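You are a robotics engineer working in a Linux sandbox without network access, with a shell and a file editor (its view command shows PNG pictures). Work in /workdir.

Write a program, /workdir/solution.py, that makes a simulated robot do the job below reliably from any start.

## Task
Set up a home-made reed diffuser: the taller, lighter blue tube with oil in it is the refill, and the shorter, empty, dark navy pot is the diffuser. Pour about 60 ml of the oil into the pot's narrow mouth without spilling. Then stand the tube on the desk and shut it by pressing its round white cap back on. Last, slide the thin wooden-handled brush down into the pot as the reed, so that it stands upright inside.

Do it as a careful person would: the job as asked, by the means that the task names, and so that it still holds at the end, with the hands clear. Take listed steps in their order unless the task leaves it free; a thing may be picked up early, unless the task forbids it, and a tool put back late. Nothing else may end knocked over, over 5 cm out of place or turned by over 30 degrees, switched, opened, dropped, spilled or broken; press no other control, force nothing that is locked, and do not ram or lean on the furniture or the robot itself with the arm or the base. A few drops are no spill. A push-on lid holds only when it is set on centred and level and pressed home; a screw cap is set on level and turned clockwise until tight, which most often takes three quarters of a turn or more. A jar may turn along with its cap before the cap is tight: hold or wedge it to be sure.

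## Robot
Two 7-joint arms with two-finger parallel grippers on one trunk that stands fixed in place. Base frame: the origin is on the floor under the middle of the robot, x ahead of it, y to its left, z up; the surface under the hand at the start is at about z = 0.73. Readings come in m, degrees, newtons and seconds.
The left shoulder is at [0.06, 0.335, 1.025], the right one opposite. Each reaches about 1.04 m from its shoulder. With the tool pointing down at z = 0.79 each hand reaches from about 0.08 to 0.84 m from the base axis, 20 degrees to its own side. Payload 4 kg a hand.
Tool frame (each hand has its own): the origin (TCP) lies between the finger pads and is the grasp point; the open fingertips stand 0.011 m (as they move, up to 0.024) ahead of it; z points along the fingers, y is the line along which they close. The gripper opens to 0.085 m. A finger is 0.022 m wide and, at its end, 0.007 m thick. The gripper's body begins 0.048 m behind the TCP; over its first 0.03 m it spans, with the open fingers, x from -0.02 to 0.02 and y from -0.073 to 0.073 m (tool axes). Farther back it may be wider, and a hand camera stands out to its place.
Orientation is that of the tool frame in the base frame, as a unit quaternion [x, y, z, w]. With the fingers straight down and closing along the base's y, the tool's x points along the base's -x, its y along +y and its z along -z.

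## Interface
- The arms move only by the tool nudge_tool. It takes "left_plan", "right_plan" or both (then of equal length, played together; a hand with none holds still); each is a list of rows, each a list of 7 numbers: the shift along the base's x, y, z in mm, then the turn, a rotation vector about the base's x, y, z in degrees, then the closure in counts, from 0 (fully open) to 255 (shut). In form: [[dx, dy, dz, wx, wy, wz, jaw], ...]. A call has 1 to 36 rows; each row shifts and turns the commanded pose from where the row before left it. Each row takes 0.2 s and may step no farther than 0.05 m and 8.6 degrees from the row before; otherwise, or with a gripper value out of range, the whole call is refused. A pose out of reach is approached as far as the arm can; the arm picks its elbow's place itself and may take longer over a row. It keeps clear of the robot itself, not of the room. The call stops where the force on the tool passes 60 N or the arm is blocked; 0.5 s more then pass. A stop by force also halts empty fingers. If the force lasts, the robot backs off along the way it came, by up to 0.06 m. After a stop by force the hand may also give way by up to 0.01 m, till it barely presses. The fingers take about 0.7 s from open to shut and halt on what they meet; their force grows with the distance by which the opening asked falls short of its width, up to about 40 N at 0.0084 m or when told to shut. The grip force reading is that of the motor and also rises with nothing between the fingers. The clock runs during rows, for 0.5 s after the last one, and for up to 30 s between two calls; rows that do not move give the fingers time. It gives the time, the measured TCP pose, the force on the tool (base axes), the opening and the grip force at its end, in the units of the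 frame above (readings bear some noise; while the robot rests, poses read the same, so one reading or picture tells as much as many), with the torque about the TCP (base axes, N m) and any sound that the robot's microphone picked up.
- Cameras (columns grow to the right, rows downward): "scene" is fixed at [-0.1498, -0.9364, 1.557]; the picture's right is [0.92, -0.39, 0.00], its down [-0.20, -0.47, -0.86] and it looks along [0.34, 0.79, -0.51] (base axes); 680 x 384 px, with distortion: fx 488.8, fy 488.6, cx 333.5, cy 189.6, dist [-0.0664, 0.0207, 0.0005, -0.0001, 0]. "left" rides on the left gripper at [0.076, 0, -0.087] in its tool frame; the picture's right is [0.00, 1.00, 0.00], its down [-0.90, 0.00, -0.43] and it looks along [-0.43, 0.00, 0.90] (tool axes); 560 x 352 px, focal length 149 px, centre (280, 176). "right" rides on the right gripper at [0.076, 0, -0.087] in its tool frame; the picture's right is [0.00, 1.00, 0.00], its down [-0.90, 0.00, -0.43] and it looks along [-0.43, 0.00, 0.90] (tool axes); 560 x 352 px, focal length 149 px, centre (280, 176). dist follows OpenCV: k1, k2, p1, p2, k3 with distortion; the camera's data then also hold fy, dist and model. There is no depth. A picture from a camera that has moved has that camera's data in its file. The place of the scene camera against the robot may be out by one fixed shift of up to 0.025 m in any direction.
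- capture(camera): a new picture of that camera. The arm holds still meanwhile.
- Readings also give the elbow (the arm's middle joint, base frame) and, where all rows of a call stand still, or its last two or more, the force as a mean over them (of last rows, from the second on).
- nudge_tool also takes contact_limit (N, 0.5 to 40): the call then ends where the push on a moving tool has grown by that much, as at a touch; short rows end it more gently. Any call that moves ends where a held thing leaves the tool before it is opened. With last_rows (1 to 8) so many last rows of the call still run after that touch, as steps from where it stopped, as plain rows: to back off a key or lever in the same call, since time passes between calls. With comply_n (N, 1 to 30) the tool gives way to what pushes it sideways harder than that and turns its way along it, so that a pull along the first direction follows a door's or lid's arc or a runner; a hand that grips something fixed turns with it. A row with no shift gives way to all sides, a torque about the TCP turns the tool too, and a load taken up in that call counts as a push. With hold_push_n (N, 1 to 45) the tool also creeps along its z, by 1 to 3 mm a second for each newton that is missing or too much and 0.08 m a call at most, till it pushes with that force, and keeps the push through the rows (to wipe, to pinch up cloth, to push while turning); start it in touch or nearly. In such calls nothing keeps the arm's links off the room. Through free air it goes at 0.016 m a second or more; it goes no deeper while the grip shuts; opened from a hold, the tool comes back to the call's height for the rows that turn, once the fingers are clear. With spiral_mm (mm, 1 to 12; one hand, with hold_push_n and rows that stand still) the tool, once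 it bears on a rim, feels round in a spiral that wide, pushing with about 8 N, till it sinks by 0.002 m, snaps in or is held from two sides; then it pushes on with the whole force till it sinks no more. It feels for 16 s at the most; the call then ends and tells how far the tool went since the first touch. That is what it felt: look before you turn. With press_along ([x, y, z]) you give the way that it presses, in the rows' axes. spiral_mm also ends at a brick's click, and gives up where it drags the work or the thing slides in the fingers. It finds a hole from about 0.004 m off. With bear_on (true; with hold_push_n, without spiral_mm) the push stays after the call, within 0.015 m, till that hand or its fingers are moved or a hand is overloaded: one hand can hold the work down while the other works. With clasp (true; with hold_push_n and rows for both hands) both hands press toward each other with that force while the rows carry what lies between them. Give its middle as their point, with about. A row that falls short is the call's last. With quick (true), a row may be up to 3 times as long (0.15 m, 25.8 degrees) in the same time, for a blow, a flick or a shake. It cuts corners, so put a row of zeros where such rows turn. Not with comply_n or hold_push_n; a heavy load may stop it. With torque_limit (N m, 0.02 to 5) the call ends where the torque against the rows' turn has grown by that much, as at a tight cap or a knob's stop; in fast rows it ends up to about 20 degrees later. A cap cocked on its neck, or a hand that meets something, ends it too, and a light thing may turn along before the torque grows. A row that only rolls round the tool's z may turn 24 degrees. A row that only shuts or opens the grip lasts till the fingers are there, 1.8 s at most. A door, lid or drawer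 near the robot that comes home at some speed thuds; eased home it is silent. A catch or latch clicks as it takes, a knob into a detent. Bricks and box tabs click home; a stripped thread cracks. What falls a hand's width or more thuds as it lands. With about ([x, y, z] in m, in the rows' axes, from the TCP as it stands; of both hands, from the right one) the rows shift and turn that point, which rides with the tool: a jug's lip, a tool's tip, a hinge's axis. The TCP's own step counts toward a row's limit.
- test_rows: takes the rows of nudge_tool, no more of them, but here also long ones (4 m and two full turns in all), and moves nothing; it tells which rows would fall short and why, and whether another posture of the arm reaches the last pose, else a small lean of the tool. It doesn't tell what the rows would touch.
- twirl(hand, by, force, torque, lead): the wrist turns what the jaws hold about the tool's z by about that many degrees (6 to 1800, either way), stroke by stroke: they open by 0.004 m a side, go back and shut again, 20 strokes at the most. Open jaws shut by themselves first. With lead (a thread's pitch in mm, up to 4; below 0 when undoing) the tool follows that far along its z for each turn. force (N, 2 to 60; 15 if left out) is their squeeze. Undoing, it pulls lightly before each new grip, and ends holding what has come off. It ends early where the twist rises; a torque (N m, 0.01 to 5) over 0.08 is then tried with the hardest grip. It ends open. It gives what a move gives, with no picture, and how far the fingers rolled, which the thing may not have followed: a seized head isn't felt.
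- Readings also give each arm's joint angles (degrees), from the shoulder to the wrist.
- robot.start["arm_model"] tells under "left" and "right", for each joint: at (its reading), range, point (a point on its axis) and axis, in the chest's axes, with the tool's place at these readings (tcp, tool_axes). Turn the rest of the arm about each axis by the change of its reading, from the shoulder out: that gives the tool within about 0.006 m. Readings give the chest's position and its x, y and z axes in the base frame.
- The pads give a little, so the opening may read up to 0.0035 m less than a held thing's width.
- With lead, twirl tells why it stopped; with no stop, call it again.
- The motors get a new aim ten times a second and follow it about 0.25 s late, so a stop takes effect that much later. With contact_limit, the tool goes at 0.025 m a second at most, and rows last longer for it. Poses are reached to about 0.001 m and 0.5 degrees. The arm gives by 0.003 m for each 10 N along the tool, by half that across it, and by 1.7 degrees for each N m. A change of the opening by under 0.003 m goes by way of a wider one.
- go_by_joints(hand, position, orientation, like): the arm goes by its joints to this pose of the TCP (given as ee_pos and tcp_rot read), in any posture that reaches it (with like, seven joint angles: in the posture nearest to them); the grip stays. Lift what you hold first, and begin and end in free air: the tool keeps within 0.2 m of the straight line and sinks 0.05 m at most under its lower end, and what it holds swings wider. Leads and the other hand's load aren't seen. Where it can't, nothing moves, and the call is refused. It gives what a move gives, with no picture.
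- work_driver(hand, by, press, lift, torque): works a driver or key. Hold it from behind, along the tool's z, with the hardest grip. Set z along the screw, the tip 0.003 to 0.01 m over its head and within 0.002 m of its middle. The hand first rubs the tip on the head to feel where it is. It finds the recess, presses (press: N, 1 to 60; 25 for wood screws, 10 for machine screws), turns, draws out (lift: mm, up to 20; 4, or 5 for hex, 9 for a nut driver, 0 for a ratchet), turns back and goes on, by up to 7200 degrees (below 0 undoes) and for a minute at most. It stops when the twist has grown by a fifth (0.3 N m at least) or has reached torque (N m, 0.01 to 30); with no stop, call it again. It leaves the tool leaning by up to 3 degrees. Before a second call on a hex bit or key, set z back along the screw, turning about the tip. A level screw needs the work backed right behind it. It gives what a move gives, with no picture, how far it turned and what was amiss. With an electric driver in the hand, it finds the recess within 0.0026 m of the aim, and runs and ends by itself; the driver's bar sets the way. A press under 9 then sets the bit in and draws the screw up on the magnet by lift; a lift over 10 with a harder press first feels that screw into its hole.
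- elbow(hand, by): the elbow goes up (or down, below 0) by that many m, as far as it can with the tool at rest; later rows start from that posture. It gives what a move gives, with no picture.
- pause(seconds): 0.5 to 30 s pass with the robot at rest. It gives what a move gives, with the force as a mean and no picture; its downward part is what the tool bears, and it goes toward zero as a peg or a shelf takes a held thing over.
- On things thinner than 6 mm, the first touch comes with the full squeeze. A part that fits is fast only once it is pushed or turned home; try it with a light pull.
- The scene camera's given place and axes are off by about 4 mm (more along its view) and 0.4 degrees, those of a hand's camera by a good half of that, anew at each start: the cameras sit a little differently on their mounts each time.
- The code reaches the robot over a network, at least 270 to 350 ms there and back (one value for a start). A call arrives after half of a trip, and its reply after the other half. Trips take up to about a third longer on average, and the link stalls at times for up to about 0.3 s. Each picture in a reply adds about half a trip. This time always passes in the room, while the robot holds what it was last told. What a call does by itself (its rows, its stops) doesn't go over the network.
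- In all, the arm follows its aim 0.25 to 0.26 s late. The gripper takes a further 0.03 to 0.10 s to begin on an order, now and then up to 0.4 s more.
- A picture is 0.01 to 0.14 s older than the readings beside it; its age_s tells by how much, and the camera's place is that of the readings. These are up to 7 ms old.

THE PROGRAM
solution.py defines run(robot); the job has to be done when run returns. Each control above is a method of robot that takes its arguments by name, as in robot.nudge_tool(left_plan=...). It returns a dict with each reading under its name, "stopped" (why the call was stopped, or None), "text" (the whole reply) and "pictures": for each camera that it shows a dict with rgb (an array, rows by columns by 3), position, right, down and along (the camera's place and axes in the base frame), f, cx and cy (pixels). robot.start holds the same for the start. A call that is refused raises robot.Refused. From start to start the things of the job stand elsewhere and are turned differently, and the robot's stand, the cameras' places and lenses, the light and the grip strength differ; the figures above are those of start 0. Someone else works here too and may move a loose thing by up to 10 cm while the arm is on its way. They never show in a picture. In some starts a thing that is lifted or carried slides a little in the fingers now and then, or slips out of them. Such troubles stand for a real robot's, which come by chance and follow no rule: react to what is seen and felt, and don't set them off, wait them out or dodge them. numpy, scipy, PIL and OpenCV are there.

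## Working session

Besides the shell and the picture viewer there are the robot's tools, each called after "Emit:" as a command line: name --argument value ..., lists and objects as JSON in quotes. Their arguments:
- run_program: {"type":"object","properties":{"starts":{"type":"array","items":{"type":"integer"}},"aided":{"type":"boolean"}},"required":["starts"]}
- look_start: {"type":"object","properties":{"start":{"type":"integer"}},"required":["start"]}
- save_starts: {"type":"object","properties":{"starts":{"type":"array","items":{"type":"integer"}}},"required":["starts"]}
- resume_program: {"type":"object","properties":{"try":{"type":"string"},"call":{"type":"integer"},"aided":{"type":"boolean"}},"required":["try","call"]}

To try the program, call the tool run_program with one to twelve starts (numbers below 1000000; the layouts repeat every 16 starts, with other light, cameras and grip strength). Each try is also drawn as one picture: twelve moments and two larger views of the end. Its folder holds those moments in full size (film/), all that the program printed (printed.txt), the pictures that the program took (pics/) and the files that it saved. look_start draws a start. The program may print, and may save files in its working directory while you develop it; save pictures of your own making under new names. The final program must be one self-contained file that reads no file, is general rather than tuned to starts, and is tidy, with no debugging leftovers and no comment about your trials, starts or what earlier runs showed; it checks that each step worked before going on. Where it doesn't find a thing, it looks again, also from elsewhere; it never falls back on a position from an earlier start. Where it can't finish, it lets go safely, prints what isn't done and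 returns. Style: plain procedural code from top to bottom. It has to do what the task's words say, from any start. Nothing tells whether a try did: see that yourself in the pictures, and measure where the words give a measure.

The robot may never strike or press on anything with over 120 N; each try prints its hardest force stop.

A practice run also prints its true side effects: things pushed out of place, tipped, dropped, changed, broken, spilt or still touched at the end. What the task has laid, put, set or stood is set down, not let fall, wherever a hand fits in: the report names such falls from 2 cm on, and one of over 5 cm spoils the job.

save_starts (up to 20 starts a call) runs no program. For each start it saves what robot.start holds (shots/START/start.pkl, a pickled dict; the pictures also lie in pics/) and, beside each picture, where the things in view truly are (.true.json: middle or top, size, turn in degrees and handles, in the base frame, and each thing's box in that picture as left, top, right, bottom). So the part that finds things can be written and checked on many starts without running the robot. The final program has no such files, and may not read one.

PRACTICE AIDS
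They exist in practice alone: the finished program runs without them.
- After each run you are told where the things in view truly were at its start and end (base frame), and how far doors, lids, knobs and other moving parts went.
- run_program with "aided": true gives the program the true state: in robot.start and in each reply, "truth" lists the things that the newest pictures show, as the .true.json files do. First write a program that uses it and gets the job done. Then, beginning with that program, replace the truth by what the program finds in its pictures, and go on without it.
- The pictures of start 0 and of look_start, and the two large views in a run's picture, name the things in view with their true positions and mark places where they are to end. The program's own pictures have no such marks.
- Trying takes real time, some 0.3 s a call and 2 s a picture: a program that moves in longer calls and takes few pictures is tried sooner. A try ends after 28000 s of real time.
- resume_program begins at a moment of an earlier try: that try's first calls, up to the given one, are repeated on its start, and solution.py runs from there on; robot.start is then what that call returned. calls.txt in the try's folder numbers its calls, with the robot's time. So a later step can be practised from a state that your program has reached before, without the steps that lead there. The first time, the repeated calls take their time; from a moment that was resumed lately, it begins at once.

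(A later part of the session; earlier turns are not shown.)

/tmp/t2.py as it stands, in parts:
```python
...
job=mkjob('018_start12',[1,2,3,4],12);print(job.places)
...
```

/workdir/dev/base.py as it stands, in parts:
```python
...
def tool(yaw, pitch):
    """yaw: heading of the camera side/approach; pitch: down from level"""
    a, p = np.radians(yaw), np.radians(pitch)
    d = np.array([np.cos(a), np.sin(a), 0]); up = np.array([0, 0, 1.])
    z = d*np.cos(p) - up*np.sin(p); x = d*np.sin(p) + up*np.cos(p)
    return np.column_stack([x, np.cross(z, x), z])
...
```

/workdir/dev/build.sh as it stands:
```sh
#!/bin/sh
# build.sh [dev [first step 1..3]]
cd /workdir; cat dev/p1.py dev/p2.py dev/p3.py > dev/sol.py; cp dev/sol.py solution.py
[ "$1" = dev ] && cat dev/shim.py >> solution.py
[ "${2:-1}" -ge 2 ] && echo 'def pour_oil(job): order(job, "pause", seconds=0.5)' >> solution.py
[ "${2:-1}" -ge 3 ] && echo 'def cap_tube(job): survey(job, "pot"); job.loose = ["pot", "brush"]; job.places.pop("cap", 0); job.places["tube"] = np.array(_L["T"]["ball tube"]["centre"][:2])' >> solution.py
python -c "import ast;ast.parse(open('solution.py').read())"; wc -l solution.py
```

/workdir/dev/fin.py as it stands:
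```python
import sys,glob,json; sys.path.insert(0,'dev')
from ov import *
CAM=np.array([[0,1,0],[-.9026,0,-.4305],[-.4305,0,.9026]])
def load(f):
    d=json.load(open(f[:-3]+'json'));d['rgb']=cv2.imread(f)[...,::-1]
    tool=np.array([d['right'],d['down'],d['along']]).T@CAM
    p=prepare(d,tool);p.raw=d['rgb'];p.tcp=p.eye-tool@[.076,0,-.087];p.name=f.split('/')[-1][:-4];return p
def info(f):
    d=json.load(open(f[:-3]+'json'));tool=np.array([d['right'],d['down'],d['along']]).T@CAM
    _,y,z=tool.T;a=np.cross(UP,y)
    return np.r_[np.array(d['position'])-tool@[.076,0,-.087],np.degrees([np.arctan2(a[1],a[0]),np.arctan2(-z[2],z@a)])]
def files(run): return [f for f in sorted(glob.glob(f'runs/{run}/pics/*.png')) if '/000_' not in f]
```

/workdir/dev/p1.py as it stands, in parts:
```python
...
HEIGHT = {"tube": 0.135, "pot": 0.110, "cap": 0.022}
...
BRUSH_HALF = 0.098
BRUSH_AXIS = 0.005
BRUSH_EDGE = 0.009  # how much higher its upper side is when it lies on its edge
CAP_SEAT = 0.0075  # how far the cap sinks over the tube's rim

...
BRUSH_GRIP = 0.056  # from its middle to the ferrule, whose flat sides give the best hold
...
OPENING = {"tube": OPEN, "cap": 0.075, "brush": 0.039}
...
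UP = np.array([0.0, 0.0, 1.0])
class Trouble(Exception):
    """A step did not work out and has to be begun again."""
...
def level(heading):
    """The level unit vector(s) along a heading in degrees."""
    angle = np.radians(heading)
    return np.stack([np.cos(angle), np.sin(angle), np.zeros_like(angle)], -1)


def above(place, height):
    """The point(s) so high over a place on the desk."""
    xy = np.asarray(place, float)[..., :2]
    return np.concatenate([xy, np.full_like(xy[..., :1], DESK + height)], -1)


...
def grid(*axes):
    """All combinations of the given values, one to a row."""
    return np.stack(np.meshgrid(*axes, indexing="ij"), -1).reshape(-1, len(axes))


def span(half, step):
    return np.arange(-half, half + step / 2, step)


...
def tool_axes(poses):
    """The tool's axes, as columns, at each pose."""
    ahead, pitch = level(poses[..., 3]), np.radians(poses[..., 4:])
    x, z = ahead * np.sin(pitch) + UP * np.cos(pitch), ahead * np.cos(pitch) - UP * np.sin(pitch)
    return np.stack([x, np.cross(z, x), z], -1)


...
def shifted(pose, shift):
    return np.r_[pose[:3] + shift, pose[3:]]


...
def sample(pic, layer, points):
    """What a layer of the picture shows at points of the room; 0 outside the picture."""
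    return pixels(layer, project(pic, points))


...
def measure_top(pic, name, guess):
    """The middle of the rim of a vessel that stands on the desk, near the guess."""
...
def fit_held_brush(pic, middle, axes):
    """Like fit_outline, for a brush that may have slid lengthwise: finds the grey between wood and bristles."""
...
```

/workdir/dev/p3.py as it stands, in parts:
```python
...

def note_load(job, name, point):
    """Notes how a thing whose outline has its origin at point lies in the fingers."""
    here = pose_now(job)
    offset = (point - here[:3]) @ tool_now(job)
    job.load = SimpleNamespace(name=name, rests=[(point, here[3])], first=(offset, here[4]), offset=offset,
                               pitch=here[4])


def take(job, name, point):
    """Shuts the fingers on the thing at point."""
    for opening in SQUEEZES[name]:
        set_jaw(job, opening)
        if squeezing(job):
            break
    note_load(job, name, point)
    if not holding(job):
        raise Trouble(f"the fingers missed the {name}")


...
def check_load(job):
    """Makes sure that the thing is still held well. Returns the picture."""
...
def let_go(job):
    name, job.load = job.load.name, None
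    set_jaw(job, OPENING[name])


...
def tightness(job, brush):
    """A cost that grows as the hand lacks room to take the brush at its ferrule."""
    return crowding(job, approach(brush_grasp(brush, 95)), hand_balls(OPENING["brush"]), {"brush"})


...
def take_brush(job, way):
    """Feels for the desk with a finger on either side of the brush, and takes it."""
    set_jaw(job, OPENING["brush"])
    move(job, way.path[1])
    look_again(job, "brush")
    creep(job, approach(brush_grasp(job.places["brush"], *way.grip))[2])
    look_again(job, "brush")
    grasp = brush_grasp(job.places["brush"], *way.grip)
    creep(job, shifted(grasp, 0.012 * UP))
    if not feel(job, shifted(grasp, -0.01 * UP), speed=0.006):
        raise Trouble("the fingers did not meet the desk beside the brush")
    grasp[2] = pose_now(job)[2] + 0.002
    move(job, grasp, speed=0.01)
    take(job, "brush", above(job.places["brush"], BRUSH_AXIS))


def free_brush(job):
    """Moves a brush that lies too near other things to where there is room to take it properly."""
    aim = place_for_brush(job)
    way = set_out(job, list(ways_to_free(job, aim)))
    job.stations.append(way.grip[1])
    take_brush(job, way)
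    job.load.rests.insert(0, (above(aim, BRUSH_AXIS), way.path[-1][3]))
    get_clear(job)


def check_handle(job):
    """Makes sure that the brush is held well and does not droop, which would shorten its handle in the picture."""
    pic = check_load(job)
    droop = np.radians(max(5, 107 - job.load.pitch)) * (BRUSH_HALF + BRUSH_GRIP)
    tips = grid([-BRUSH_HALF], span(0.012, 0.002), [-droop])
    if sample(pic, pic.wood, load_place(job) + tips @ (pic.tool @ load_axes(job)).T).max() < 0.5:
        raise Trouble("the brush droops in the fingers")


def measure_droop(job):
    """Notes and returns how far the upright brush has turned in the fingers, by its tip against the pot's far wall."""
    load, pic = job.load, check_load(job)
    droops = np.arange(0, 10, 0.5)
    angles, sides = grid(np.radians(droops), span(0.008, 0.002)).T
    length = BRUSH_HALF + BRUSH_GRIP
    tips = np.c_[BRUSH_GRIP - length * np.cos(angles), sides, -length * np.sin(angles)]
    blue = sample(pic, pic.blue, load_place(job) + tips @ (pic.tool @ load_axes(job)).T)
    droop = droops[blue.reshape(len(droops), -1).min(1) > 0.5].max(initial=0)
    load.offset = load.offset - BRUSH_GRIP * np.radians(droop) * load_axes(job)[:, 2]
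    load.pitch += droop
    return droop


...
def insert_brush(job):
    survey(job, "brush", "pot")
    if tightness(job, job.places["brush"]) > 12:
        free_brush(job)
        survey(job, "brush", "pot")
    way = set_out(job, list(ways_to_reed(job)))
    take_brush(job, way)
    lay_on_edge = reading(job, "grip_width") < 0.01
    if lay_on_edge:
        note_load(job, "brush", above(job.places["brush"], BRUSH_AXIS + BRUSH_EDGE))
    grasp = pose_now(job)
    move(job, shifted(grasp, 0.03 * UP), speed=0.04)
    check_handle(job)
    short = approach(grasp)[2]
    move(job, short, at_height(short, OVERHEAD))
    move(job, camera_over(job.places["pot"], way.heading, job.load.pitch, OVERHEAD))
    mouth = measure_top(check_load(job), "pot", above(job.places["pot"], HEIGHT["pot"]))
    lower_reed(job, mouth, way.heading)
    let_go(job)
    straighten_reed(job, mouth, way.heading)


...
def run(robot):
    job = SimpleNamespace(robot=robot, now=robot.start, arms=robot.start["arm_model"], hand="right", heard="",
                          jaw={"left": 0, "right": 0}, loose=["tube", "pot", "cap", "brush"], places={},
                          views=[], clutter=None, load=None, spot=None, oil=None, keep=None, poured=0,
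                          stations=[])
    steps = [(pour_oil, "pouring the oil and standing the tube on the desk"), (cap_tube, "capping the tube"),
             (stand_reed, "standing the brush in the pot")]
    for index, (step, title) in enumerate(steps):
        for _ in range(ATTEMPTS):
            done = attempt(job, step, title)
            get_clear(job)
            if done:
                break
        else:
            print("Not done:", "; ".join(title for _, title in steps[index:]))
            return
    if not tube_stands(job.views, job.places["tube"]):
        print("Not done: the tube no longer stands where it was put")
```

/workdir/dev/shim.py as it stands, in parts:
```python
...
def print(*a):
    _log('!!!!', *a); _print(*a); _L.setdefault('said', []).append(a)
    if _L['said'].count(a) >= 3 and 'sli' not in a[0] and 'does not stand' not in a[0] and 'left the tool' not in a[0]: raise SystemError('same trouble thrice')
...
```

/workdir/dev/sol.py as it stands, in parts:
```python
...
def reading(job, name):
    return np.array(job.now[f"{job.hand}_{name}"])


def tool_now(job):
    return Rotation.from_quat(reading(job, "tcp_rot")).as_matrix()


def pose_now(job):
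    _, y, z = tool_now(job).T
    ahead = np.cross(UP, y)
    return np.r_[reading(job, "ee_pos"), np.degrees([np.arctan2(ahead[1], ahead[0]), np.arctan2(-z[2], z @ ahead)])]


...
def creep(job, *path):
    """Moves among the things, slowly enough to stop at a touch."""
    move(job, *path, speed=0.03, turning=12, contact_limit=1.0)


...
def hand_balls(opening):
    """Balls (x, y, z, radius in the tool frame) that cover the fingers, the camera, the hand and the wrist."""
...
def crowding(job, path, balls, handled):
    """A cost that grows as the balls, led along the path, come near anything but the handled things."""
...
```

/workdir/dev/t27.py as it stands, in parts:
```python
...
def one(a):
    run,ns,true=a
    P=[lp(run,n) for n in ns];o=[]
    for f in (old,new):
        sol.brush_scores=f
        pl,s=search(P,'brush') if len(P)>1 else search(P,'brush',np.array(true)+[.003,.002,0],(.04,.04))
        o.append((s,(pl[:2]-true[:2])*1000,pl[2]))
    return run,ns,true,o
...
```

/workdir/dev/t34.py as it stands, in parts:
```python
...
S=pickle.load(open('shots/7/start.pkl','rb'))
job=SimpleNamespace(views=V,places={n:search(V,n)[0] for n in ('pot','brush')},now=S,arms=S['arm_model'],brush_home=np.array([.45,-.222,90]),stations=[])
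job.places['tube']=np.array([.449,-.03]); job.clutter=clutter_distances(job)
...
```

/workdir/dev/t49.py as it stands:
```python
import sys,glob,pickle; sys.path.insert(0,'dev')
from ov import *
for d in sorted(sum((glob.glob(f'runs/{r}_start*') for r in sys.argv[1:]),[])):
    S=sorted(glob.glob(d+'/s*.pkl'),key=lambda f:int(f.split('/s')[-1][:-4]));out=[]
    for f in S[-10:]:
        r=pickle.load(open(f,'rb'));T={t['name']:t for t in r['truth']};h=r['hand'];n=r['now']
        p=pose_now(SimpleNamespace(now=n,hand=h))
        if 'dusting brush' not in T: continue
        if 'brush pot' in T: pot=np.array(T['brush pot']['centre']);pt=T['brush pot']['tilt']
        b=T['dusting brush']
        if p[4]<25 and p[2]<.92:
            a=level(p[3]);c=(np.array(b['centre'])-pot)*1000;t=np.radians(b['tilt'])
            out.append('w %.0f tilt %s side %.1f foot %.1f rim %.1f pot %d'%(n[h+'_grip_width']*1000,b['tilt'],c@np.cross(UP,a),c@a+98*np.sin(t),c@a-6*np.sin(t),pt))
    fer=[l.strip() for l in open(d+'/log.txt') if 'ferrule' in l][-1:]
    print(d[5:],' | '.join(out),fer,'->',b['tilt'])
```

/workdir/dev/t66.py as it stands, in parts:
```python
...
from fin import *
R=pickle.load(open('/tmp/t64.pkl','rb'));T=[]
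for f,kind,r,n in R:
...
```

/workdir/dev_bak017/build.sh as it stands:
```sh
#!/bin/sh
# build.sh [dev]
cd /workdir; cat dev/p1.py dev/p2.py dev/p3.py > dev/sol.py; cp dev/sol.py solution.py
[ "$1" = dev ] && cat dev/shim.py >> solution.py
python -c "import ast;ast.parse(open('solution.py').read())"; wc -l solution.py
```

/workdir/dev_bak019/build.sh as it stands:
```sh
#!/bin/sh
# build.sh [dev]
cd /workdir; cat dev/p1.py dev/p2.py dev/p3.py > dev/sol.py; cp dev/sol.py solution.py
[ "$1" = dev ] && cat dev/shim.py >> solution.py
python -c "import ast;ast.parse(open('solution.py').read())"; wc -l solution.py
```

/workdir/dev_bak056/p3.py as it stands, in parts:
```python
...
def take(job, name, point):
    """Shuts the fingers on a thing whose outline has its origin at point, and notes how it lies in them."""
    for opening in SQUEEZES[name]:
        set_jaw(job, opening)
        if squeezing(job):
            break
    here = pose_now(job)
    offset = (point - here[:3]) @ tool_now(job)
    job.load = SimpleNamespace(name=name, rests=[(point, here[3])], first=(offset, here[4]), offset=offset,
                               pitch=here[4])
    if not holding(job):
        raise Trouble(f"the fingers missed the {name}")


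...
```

View /workdir/dev/v.png

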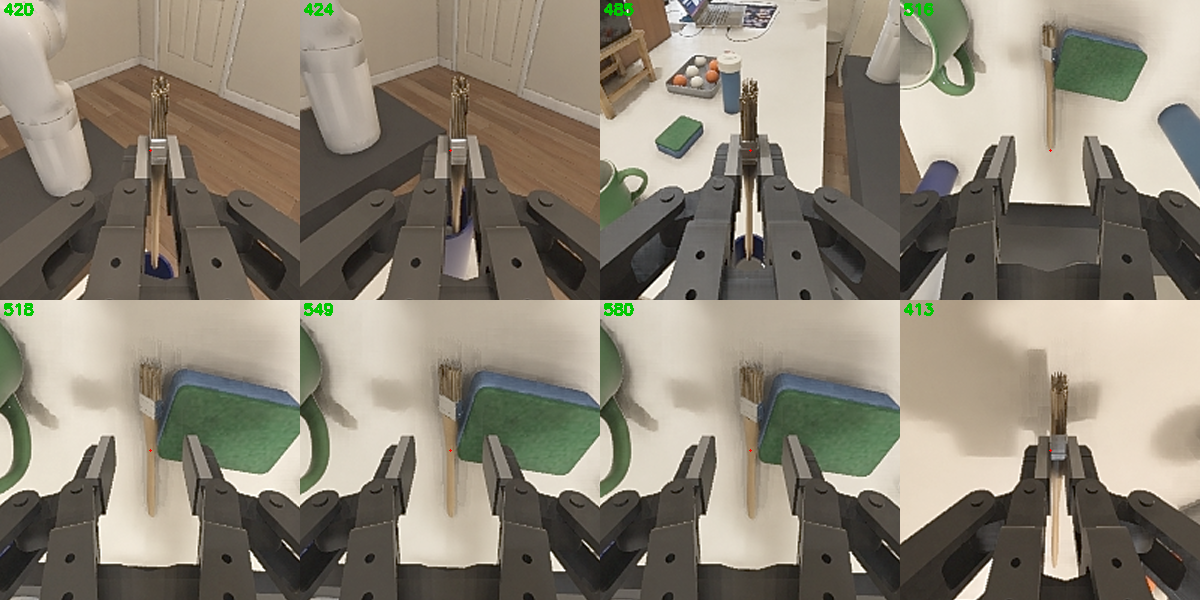

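```bash
cd /workdir && mkdir -p dev_bak065 && cp dev/p?.py dev_bak065/ && cat > dev/e43.py <<'E'
def sub(s,a,b):
    assert s.count(a)==1,a
    return s.replace(a,b)
s=open('dev/p1.py').read()
s=sub(s,"BRUSH_EDGE = 0.009  # how much higher its upper side is when it lies on its edge\n","")
open('dev/p1.py','w').write(s)
s=open('dev/p3.py').read()
s=sub(s,s[s.index('def note_load('):s.index('def take(')],'')
s=sub(s,'''    """Shuts the fingers on the thing at point."""''','''    """Shuts the fingers on a thing whose outline has its origin at point, and notes how it lies in them."""''')
s=sub(s,'''    note_load(job, name, point)
''','''    here = pose_now(job)
    offset = (point - here[:3]) @ tool_now(job)
    job.load = SimpleNamespace(name=name, rests=[(point, here[3])], first=(offset, here[4]), offset=offset,
                               pitch=here[4])
''')
s=sub(s,'''    creep(job, shifted(grasp, 0.012 * UP))
''','''    job.hindered = True  # until the fingers are shut on it
    creep(job, shifted(grasp, 0.012 * UP))
''')
s=sub(s,'''    take(job, "brush", above(job.places["brush"], BRUSH_AXIS))
''','''    take(job, "brush", above(job.places["brush"], BRUSH_AXIS))
    job.hindered = False


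def lay_brush_flat(job):
    """Lets go of a brush that lies on its edge, as it would swing in the fingers, and tips it over with one."""
    let_go(job)
    over = shifted(pose_now(job), 0.011 * UP)
    strokes = [[over, shifted(over, 0.034 * level(over[3] + turn))] for turn in (90, -90)]
    creep(job, *min(strokes, key=lambda path: crowding(job, path, hand_balls(OPENING["brush"]), {"brush"})))
''')
s=sub(s,'''def check_handle(job):
    """Makes sure that the brush is held well and does not droop, which would shorten its handle in the picture."""
    pic = check_load(job)
    droop = np.radians(max(5, 107 - job.load.pitch))''','''def check_handle(job, limit):
    """Like check_load, and makes sure that the brush does not droop, which would shorten its handle in the picture."""
    pic = check_load(job)
    droop = np.radians(max(limit, 107 - job.load.pitch))''')
s=sub(s,'''        raise Trouble("the brush droops in the fingers")
''','''        raise Trouble("the brush droops in the fingers")
    return pic
''')
s=sub(s,'if tightness(job, job.places["brush"]) > 12:','if job.hindered or tightness(job, job.places["brush"]) > 12:')
s=sub(s,'''    lay_on_edge = reading(job, "grip_width") < 0.01
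    if lay_on_edge:
        note_load(job, "brush", above(job.places["brush"], BRUSH_AXIS + BRUSH_EDGE))
''','''    if reading(job, "grip_width") < 0.01:
        lay_brush_flat(job)
        raise Trouble("the brush lay on its edge and had to be tipped over")
''')
s=sub(s,'    check_handle(job)\n','    check_handle(job, 5)\n')
s=sub(s,'mouth = measure_top(check_load(job), "pot", above(job.places["pot"], HEIGHT["pot"]))','mouth = measure_top(check_handle(job, 20), "pot", above(job.places["pot"], HEIGHT["pot"]))')
s=sub(s,'stations=[])','stations=[], hindered=False)')
open('dev/p3.py','w').write(s)
E
python dev/e43.py && dev/build.sh dev 3; cat > dev/t69.py <<'E'
import sys; sys.path.insert(0,'dev')
from fin import *
R=[r[0] for r in pickle.load(open('/tmp/t64.pkl','rb')) if r[1][1]=='over']+['runs/065_start164/pics/201_right.png']
L=[]
for f in R:
    p=load(f);q=info(f);A=tool_axes(np.r_[0,0,0,0,q[4]]).T
    off=np.array([0,0,.021])+A@[-BRUSH_GRIP,0,0]
    v,s=fit_held_brush(p,p.tcp+p.tool@off,p.tool@A);off=off+A@v[:3]
    o=[]
    for lim in (10,15,20):
        droop = np.radians(max(lim,107-q[4])) * (BRUSH_HALF + BRUSH_GRIP)
        tips = grid([-BRUSH_HALF], span(0.012, 0.002), [-droop])
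        o.append(sample(p,p.warmth,p.tcp+p.tool@off+tips@(p.tool@A).T).max()/.07-.6)
    L.append((*np.round(o[::-1],2).tolist(),round(float(s),2),f[5:]))
for l in sorted(L)[:5]: print(l)
print(sorted(l[3] for l in L)[:5])
E
python dev/t69.py
```

```text
1427 solution.py
(1.159999966621399, 1.100000023841858, 1.4500000476837158, 1.81, '056_start132/pics/160_right.png')
(1.1799999475479126, 1.1200000047683716, 1.7999999523162842, 2.18, '063_start148/pics/161_right.png')
(1.2100000381469727, 0.5400000214576721, 2.640000104904175, 0.8, '065_start164/pics/201_right.png')
(1.2999999523162842, 1.340000033378601, 1.3300000429153442, 1.52, '056_start127/pics/193_left.png')
(1.3899999856948853, 1.4199999570846558, 0.8799999952316284, 2.21, '063_start146/pics/182_right.png')
[0.8, 1.16, 1.22, 1.25, 1.25]
```

Emit:
resume_program --try "065_start164" --call 138 --aided true

```text
start 164: the program ran to its end; ended at 592 s after 102 calls; force stops 0; side effects: none; picture: runs/066_start164/film.png
truly, at the start (base frame, m): ball tube middle [0.454, -0.153, 0.797], turned 92.0 degrees; brush pot middle [0.322, 0.301, 0.785], turned 2.0 degrees; dusting brush middle [0.4, -0.272, 0.734], turned -180.0 degrees; brush pot top [0.322, 0.301, 0.736], turned 2.0 degrees; sponge middle [0.545, 0.08, 0.746]; mug middle [0.57, 0.25, 0.777], turned -140.0 degrees; ball tube cap middle [0.35, -0.2, 0.741], turned 180.0 degrees; plastic tub middle [0.817, -0.038, 0.956], turned 180.0 degrees; table tennis ball middle [0.57, -0.165, 0.754], turned -15.0 degrees; table tennis ball middle [0.585, -0.23, 0.754], turned 179.0 degrees; table tennis ball middle [0.598, -0.12, 0.754], turned -112.0 degrees
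truly, at the end (base frame, m): ball tube middle [0.471, -0.064, 0.797], turned 97.0 degrees; brush pot middle [0.322, 0.301, 0.785], turned 2.0 degrees; dusting brush middle [0.338, 0.291, 0.833], turned -132.0 degrees; brush pot top [0.322, 0.301, 0.736], turned 2.0 degrees; mug middle [0.57, 0.25, 0.777], turned -140.0 degrees; ball tube cap middle [0.471, -0.064, 0.868], turned -180.0 degrees; table tennis ball middle [0.585, -0.23, 0.754], turned 179.0 degrees; cracked ball middle [0.646, -0.247, 0.751], turned -83.0 degrees; table tennis ball middle [0.57, -0.165, 0.754], turned -15.0 degrees; usb stick middle [0.586, -0.375, 0.734], turned -110.0 degrees; table tennis ball middle [0.64, -0.175, 0.754], turned 82.0 degrees; ball tray middle [0.61, -0.18, 0.746], turned 180.0 degrees; table tennis ball middle [0.598, -0.12, 0.754], turned -112.0 degrees; table tennis ball middle [0.65, -0.115, 0.754], turned 151.0 degrees; plastic tub middle [0.817, -0.038, 0.956], turned 180.0 degrees; sponge middle [0.545, 0.08, 0.746]
While bringing the brush to the pot: the brush lay on its edge and had to be tipped over.
While standing the brush in the pot: the brush does not stand in the pot.
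```

```bash
cd /workdir && grep -n "search brush\|!!!!\|STOP\| w[0-9]\.\| w1[0-9]\." runs/066_start164/log.txt | sed 's/ q \[[^]]*\]//' | cut -c1-130 | head -26; python dev/t49.py 066
```

```text
15:     search brush [ 411. -275.] [88.5] 0.98 TRUE [0.412, -0.271, 0.738] tilt 89
27:     search brush [ 411.  -274.5] [88.1] 1.01 TRUE [0.412, -0.271, 0.738] tilt 89
36:     search brush [ 416. -272.] [87.8] 1.05 TRUE [0.412, -0.271, 0.738] tilt 89
39:     search brush [ 415.5 -277. ] [87.8] 0.96 TRUE [0.412, -0.271, 0.738] tilt 89
41:  c31 t436 nudge r [ 417.6 -217.3  754.2   87.9   99.9] w38.8 F [-1.4, 0.5, 1.0]  STOP stopped in row 13 (right hand): the forc
43:  c33 t439 nudge r [ 417.7 -217.2  756.4   87.9   99.9] w12.9 F [0.08, -0.13, -0.07]  
44:  c34 t440 nudge r [ 417.8 -217.2  756.4   87.9   99.9] w9.6 F [-0.05, 0.13, 0.02]  
45:  c35 t442 nudge r [ 417.7 -217.2  756.4   87.9   99.9] w8.4 F [-0.06, 0.05, 0.0]  
48:!!!! While bringing the brush to the pot: the brush lay on its edge and had to be tipped over.
61:     search brush [ 404.5 -273.5] [91.1] 1.16 TRUE [0.405, -0.271, 0.734] tilt 89
66:!!!! While standing the brush in the pot: the brush does not stand in the pot.
78:     search brush [ 404.  -273.5] [90.4] 1.16 TRUE [0.405, -0.271, 0.734] tilt 89
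87:     search brush [ 408.5 -270. ] [90.4] 1.17 TRUE [0.405, -0.271, 0.734] tilt 89
90:     search brush [ 408.5 -271.5] [90.8] 1.12 TRUE [0.405, -0.271, 0.734] tilt 89
92:  c68 t517 nudge r [ 408.6 -210.9  754.2   90.4  100. ] w38.9 F [0.8, 0.4, 1.1]  STOP stopped in row 14 (right hand): the force
94:  c70 t520 nudge r [ 408.2 -212.1  755.6   90.4  100. ] w18.3 F [-0.34, 0.25, 0.31]  
95:  c71 t522 nudge r [ 407.4 -212.3  785.7   90.4  100. ] w18.3 F [-0.8, 0.5, -0.3]  
99:  c73 t525 nudge r [ 408.  -203.1  961.    90.4  100. ] w18.3 F [0.0, -0.6, -0.6]  
100:  c74 t530 nudge r [378.8 249.3 972.8 134.8 100.1] w18.1 F [0.4, 0.4, 0.3]  
107:  c76 t539 nudge r [ 341.8  287.5 1063.8  134.8   10.1] w18.1 F [0.5, 0.1, -0.5]  
111:  c78 t542 nudge r [ 343.3  285.9 1020.6  134.8   10.1] w18.1 F [-1.1, 0.3, -0.5]  
116:  c80 t545 nudge r [ 341.7  286.8 1023.5  134.9   15.4] w18.1 F [-0.8, 0.1, -0.5]  
121:  c82 t547 nudge r [ 342.5  287.7 1023.3  135.2   19.8] w18.1 F [-0.1, 0.1, -0.5]  
126:  c84 t551 nudge r [342.7 287.9 962.9 134.7  21. ] w18.1 F [0.0, 0.9, 0.2]  
127:  c85 t555 nudge r [352.8 275.9 904.7 135.2  18.3] w18.1 F [0.3, 0.0, -1.0]  
128:  c86 t559 nudge r [353.  276.3 895.7 135.1  18.2] w18.1 F [-0.4, 0.6, 1.3]  STOP stopped in row 12 (right hand): the force on
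066_start164 w 18 tilt 4 side -4.9 foot -6.6 rim -13.9 pot 0 | w 39 tilt 9 side -4.2 foot -3.1 rim -19.3 pot 0 ['ferrule 20.0 sup 0.30'] -> 9
```

```bash
cd /workdir && cat > dev/e44.py <<'E'
def sub(s,a,b):
    assert s.count(a)==1,a
    return s.replace(a,b)
s=open('dev/p3.py').read();o=open('dev_bak065/p3.py').read()
cut=lambda t:t[t.index('def check_handle('):t.index('def measure_droop(')]
s=sub(s,cut(s),cut(o))
s=sub(s,'check_handle(job, 5)','check_handle(job)')
s=sub(s,'check_handle(job, 20)','check_load(job)')
s=sub(s,'''"""Lets go of a brush that lies on its edge, as it would swing in the fingers, and tips it over with one."""''','''"""Lets go of a brush that lies on its edge, as it would swing in that grip, and strokes it over with a finger."""''')
open('dev/p3.py','w').write(s)
E
python dev/e44.py; dev/build.sh dev 3; python - <<'E'
import sys; sys.path.insert(0,'dev')
from fin import *
F=files('065_start164');C=[l.split() for l in open('runs/065_start164/calls.txt')]
cap=[c[0] for c in C if c[-1]=='capture']
i=[k for k,f in enumerate(F) if '/486_' in f][0]
print([(F[k][-13:],cap[k]) for k in range(i,i+10)])
E
```

```text
1426 solution.py
[('/486_left.png', '432'), ('/493_left.png', '439'), ('495_right.png', '441'), ('498_right.png', '443'), ('/500_left.png', '445'), ('/504_left.png', '449'), ('506_right.png', '451'), ('508_right.png', '453'), ('/510_left.png', '455'), ('/516_left.png', '461')]
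```

Emit:
resume_program --try "065_start164" --call 447 --aided true

```text
start 164: the program ran to its end; ended at 1413 s after 98 calls; force stops 0; side effects: none; picture: runs/067_start164/film.png
truly, at the start (base frame, m): ball tube middle [0.454, -0.153, 0.797], turned 92.0 degrees; brush pot middle [0.322, 0.301, 0.785], turned 2.0 degrees; dusting brush middle [0.4, -0.272, 0.734], turned -180.0 degrees; brush pot top [0.322, 0.301, 0.736], turned 2.0 degrees; sponge middle [0.545, 0.08, 0.746]; mug middle [0.57, 0.25, 0.777], turned -140.0 degrees; ball tube cap middle [0.35, -0.2, 0.741], turned 180.0 degrees; plastic tub middle [0.817, -0.038, 0.956], turned 180.0 degrees; table tennis ball middle [0.57, -0.165, 0.754], turned -15.0 degrees; table tennis ball middle [0.585, -0.23, 0.754], turned 179.0 degrees; table tennis ball middle [0.598, -0.12, 0.754], turned -112.0 degrees
truly, at the end (base frame, m): ball tube middle [0.467, -0.061, 0.797], turned 96.0 degrees; brush pot middle [0.322, 0.301, 0.785], turned 2.0 degrees; dusting brush middle [0.338, 0.291, 0.833], turned -134.0 degrees; brush pot top [0.322, 0.301, 0.736], turned 2.0 degrees; mug middle [0.57, 0.25, 0.777], turned -140.0 degrees; ball tube cap middle [0.467, -0.061, 0.868], turned -179.0 degrees; table tennis ball middle [0.585, -0.23, 0.754], turned 179.0 degrees; cracked ball middle [0.646, -0.247, 0.751], turned -83.0 degrees; table tennis ball middle [0.57, -0.165, 0.754], turned -15.0 degrees; usb stick middle [0.586, -0.375, 0.734], turned -110.0 degrees; table tennis ball middle [0.64, -0.175, 0.754], turned 82.0 degrees; ball tray middle [0.61, -0.18, 0.746], turned 180.0 degrees; table tennis ball middle [0.598, -0.12, 0.754], turned -112.0 degrees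; table tennis ball middle [0.65, -0.115, 0.754], turned 151.0 degrees; plastic tub middle [0.817, -0.038, 0.956], turned 180.0 degrees; sponge middle [0.545, 0.08, 0.746]
While bringing the brush to the pot: the brush lay on its edge and had to be tipped over.
While standing the brush in the pot: the brush does not stand in the pot.
```

```bash
cd /workdir && grep -n "search brush\|!!!!\|STOP\|WAY" runs/067_start164/log.txt | sed 's/ q \[[^]]*\]//' | cut -c1-120 | head -14; python dev/t49.py 067; sed -n '461,478p' runs/065_start164/calls.txt | paste - - - - - - | tr -s ' '
```

```text
15:     search brush [ 415.5 -264. ] [88.5] 1.00 TRUE [0.417, -0.261, 0.738] tilt 89
27:     search brush [ 416.  -264.5] [87.8] 1.00 TRUE [0.417, -0.261, 0.738] tilt 89
28:  WAY 6.54 (room 4.70) right [-18.6  18.8 -58.6  83.4  19.8  90.   48.2] {'heading': 90.0, 'grip': [95]} cpu 0.8
29:  WAY 6.81 (room 5.11) right [61.3 13.  49.3 86.  -5.  86.8 75.5] {'heading': 135.0, 'grip': [95]} cpu 0.8
36:     search brush [ 421. -262.] [87.4] 1.05 TRUE [0.417, -0.261, 0.738] tilt 89
39:     search brush [ 419.5 -268.5] [88.5] 0.90 TRUE [0.417, -0.261, 0.738] tilt 89
41:  c31 t1253 nudge r [ 421.9 -210.7  753.4   88.6   95.1] w39.0 F [-0.3, -1.4, -0.1]  STOP stopped in row 14 (right ha
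48:!!!! While bringing the brush to the pot: the brush lay on its edge and had to be tipped over.
61:     search brush [ 408.  -264.5] [90.8] 1.16 TRUE [0.409, -0.261, 0.734] tilt 89
66:!!!! While standing the brush in the pot: the brush does not stand in the pot.
78:     search brush [ 408. -265.] [90.8] 1.16 TRUE [0.409, -0.261, 0.734] tilt 89
79:  WAY 3.74 (room 2.11) right [45.3 11.1 21.5 85.5  5.1 88.2 66.3] {'heading': 135.0, 'grip': [100]} cpu 0.8
80:  WAY 4.94 (room 2.00) right [-15.2  20.8 -62.9  83.5  25.4  94.1  43.8] {'heading': 90.0, 'grip': [100]} cpu 0.8
87:     search brush [ 413. -260.] [90.8] 1.17 TRUE [0.409, -0.261, 0.734] tilt 89
067_start164 w 18 tilt 5 side -5.6 foot -4.2 rim -13.3 pot 0 | w 39 tilt 9 side -4.3 foot -3.0 rim -19.3 pot 0 ['ferrule -3.0 sup 0.58'] -> 9
461 1211.2 s capture	462 1217.5 s nudge_tool	463 1217.9 s capture	464 1220.8 s nudge_tool	465 1223.2 s nudge_tool	466 1226.5 s nudge_tool
467 1228.5 s nudge_tool	468 1232.0 s go_by_joints	469 1232.4 s capture	470 1236.9 s go_by_joints	471 1237.3 s capture	472 1239.9 s go_by_joints
473 1240.2 s capture	474 1243.0 s go_by_joints	475 1243.3 s capture	476 1247.3 s nudge_tool	477 1248.8 s nudge_tool	478 1251.3 s go_by_joints
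```

```bash
cd /workdir && sed -i 's/SimpleNamespace(views=V,/SimpleNamespace(stations=[],views=V,/' dev/t70.py && timeout 570 python dev/t70.py 048 049 056 063 064 065 2>&1 | tail -12
```

```text
87
14.2 4.6 065_start164/pics/510_left.png [495.  125.5   4.5] aim [405.  125.5  49.5] [75.  0.  0.]:5.4 [105.   0. 180.]:5.4 [90.  0.  0.]:5.5
4.2 7.2 065_start168/pics/159_right.png [ 446.5 -159.5   81.8] aim [ 416.5 -189.5  126.8] [ 90.  25. 180.]:2.5 [90. 25.  0.]:2.6 [75. 25.  0.]:3.1
4.2 3.0 065_start164/pics/251_right.png [ 417.  -175.5   89.6] aim [ 387.  -175.5  134.6] [90. 25.  0.]:3.0 [ 90.  25. 180.]:3.0 [75. 25.  0.]:3.5
0.0 265.3 063_start140/pics/136_right.png [ 400.5 -270.5   89.6] 
0.0 265.2 065_start171/pics/200_left.png [ 373.5 -209.    87.4] 
0.0 265.2 049_start124/pics/198_left.png [ 399. -273.   90.] 
0.0 265.2 048_start108/pics/129_left.png [ 399. -271.   90.] 
0.0 50.3 065_start171/pics/168_right.png [ 426.  -236.5   85.1] 
0.0 2.6 049_start119/pics/165_left.png [ 475. -118.   87.] 
0.0 1.7 064_start154/pics/127_left.png [ 468.5 -214.    68.6] 
```

```bash
cd /workdir && dev/build.sh && awk 'length>120' solution.py; grep -c "truth\|_L\b\|open(" solution.py; cp solution.py dev/final_v9.py; diff dev/final_v8.py solution.py | grep '^>' | wc -l
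```

```text
1372 solution.py
0
27
```

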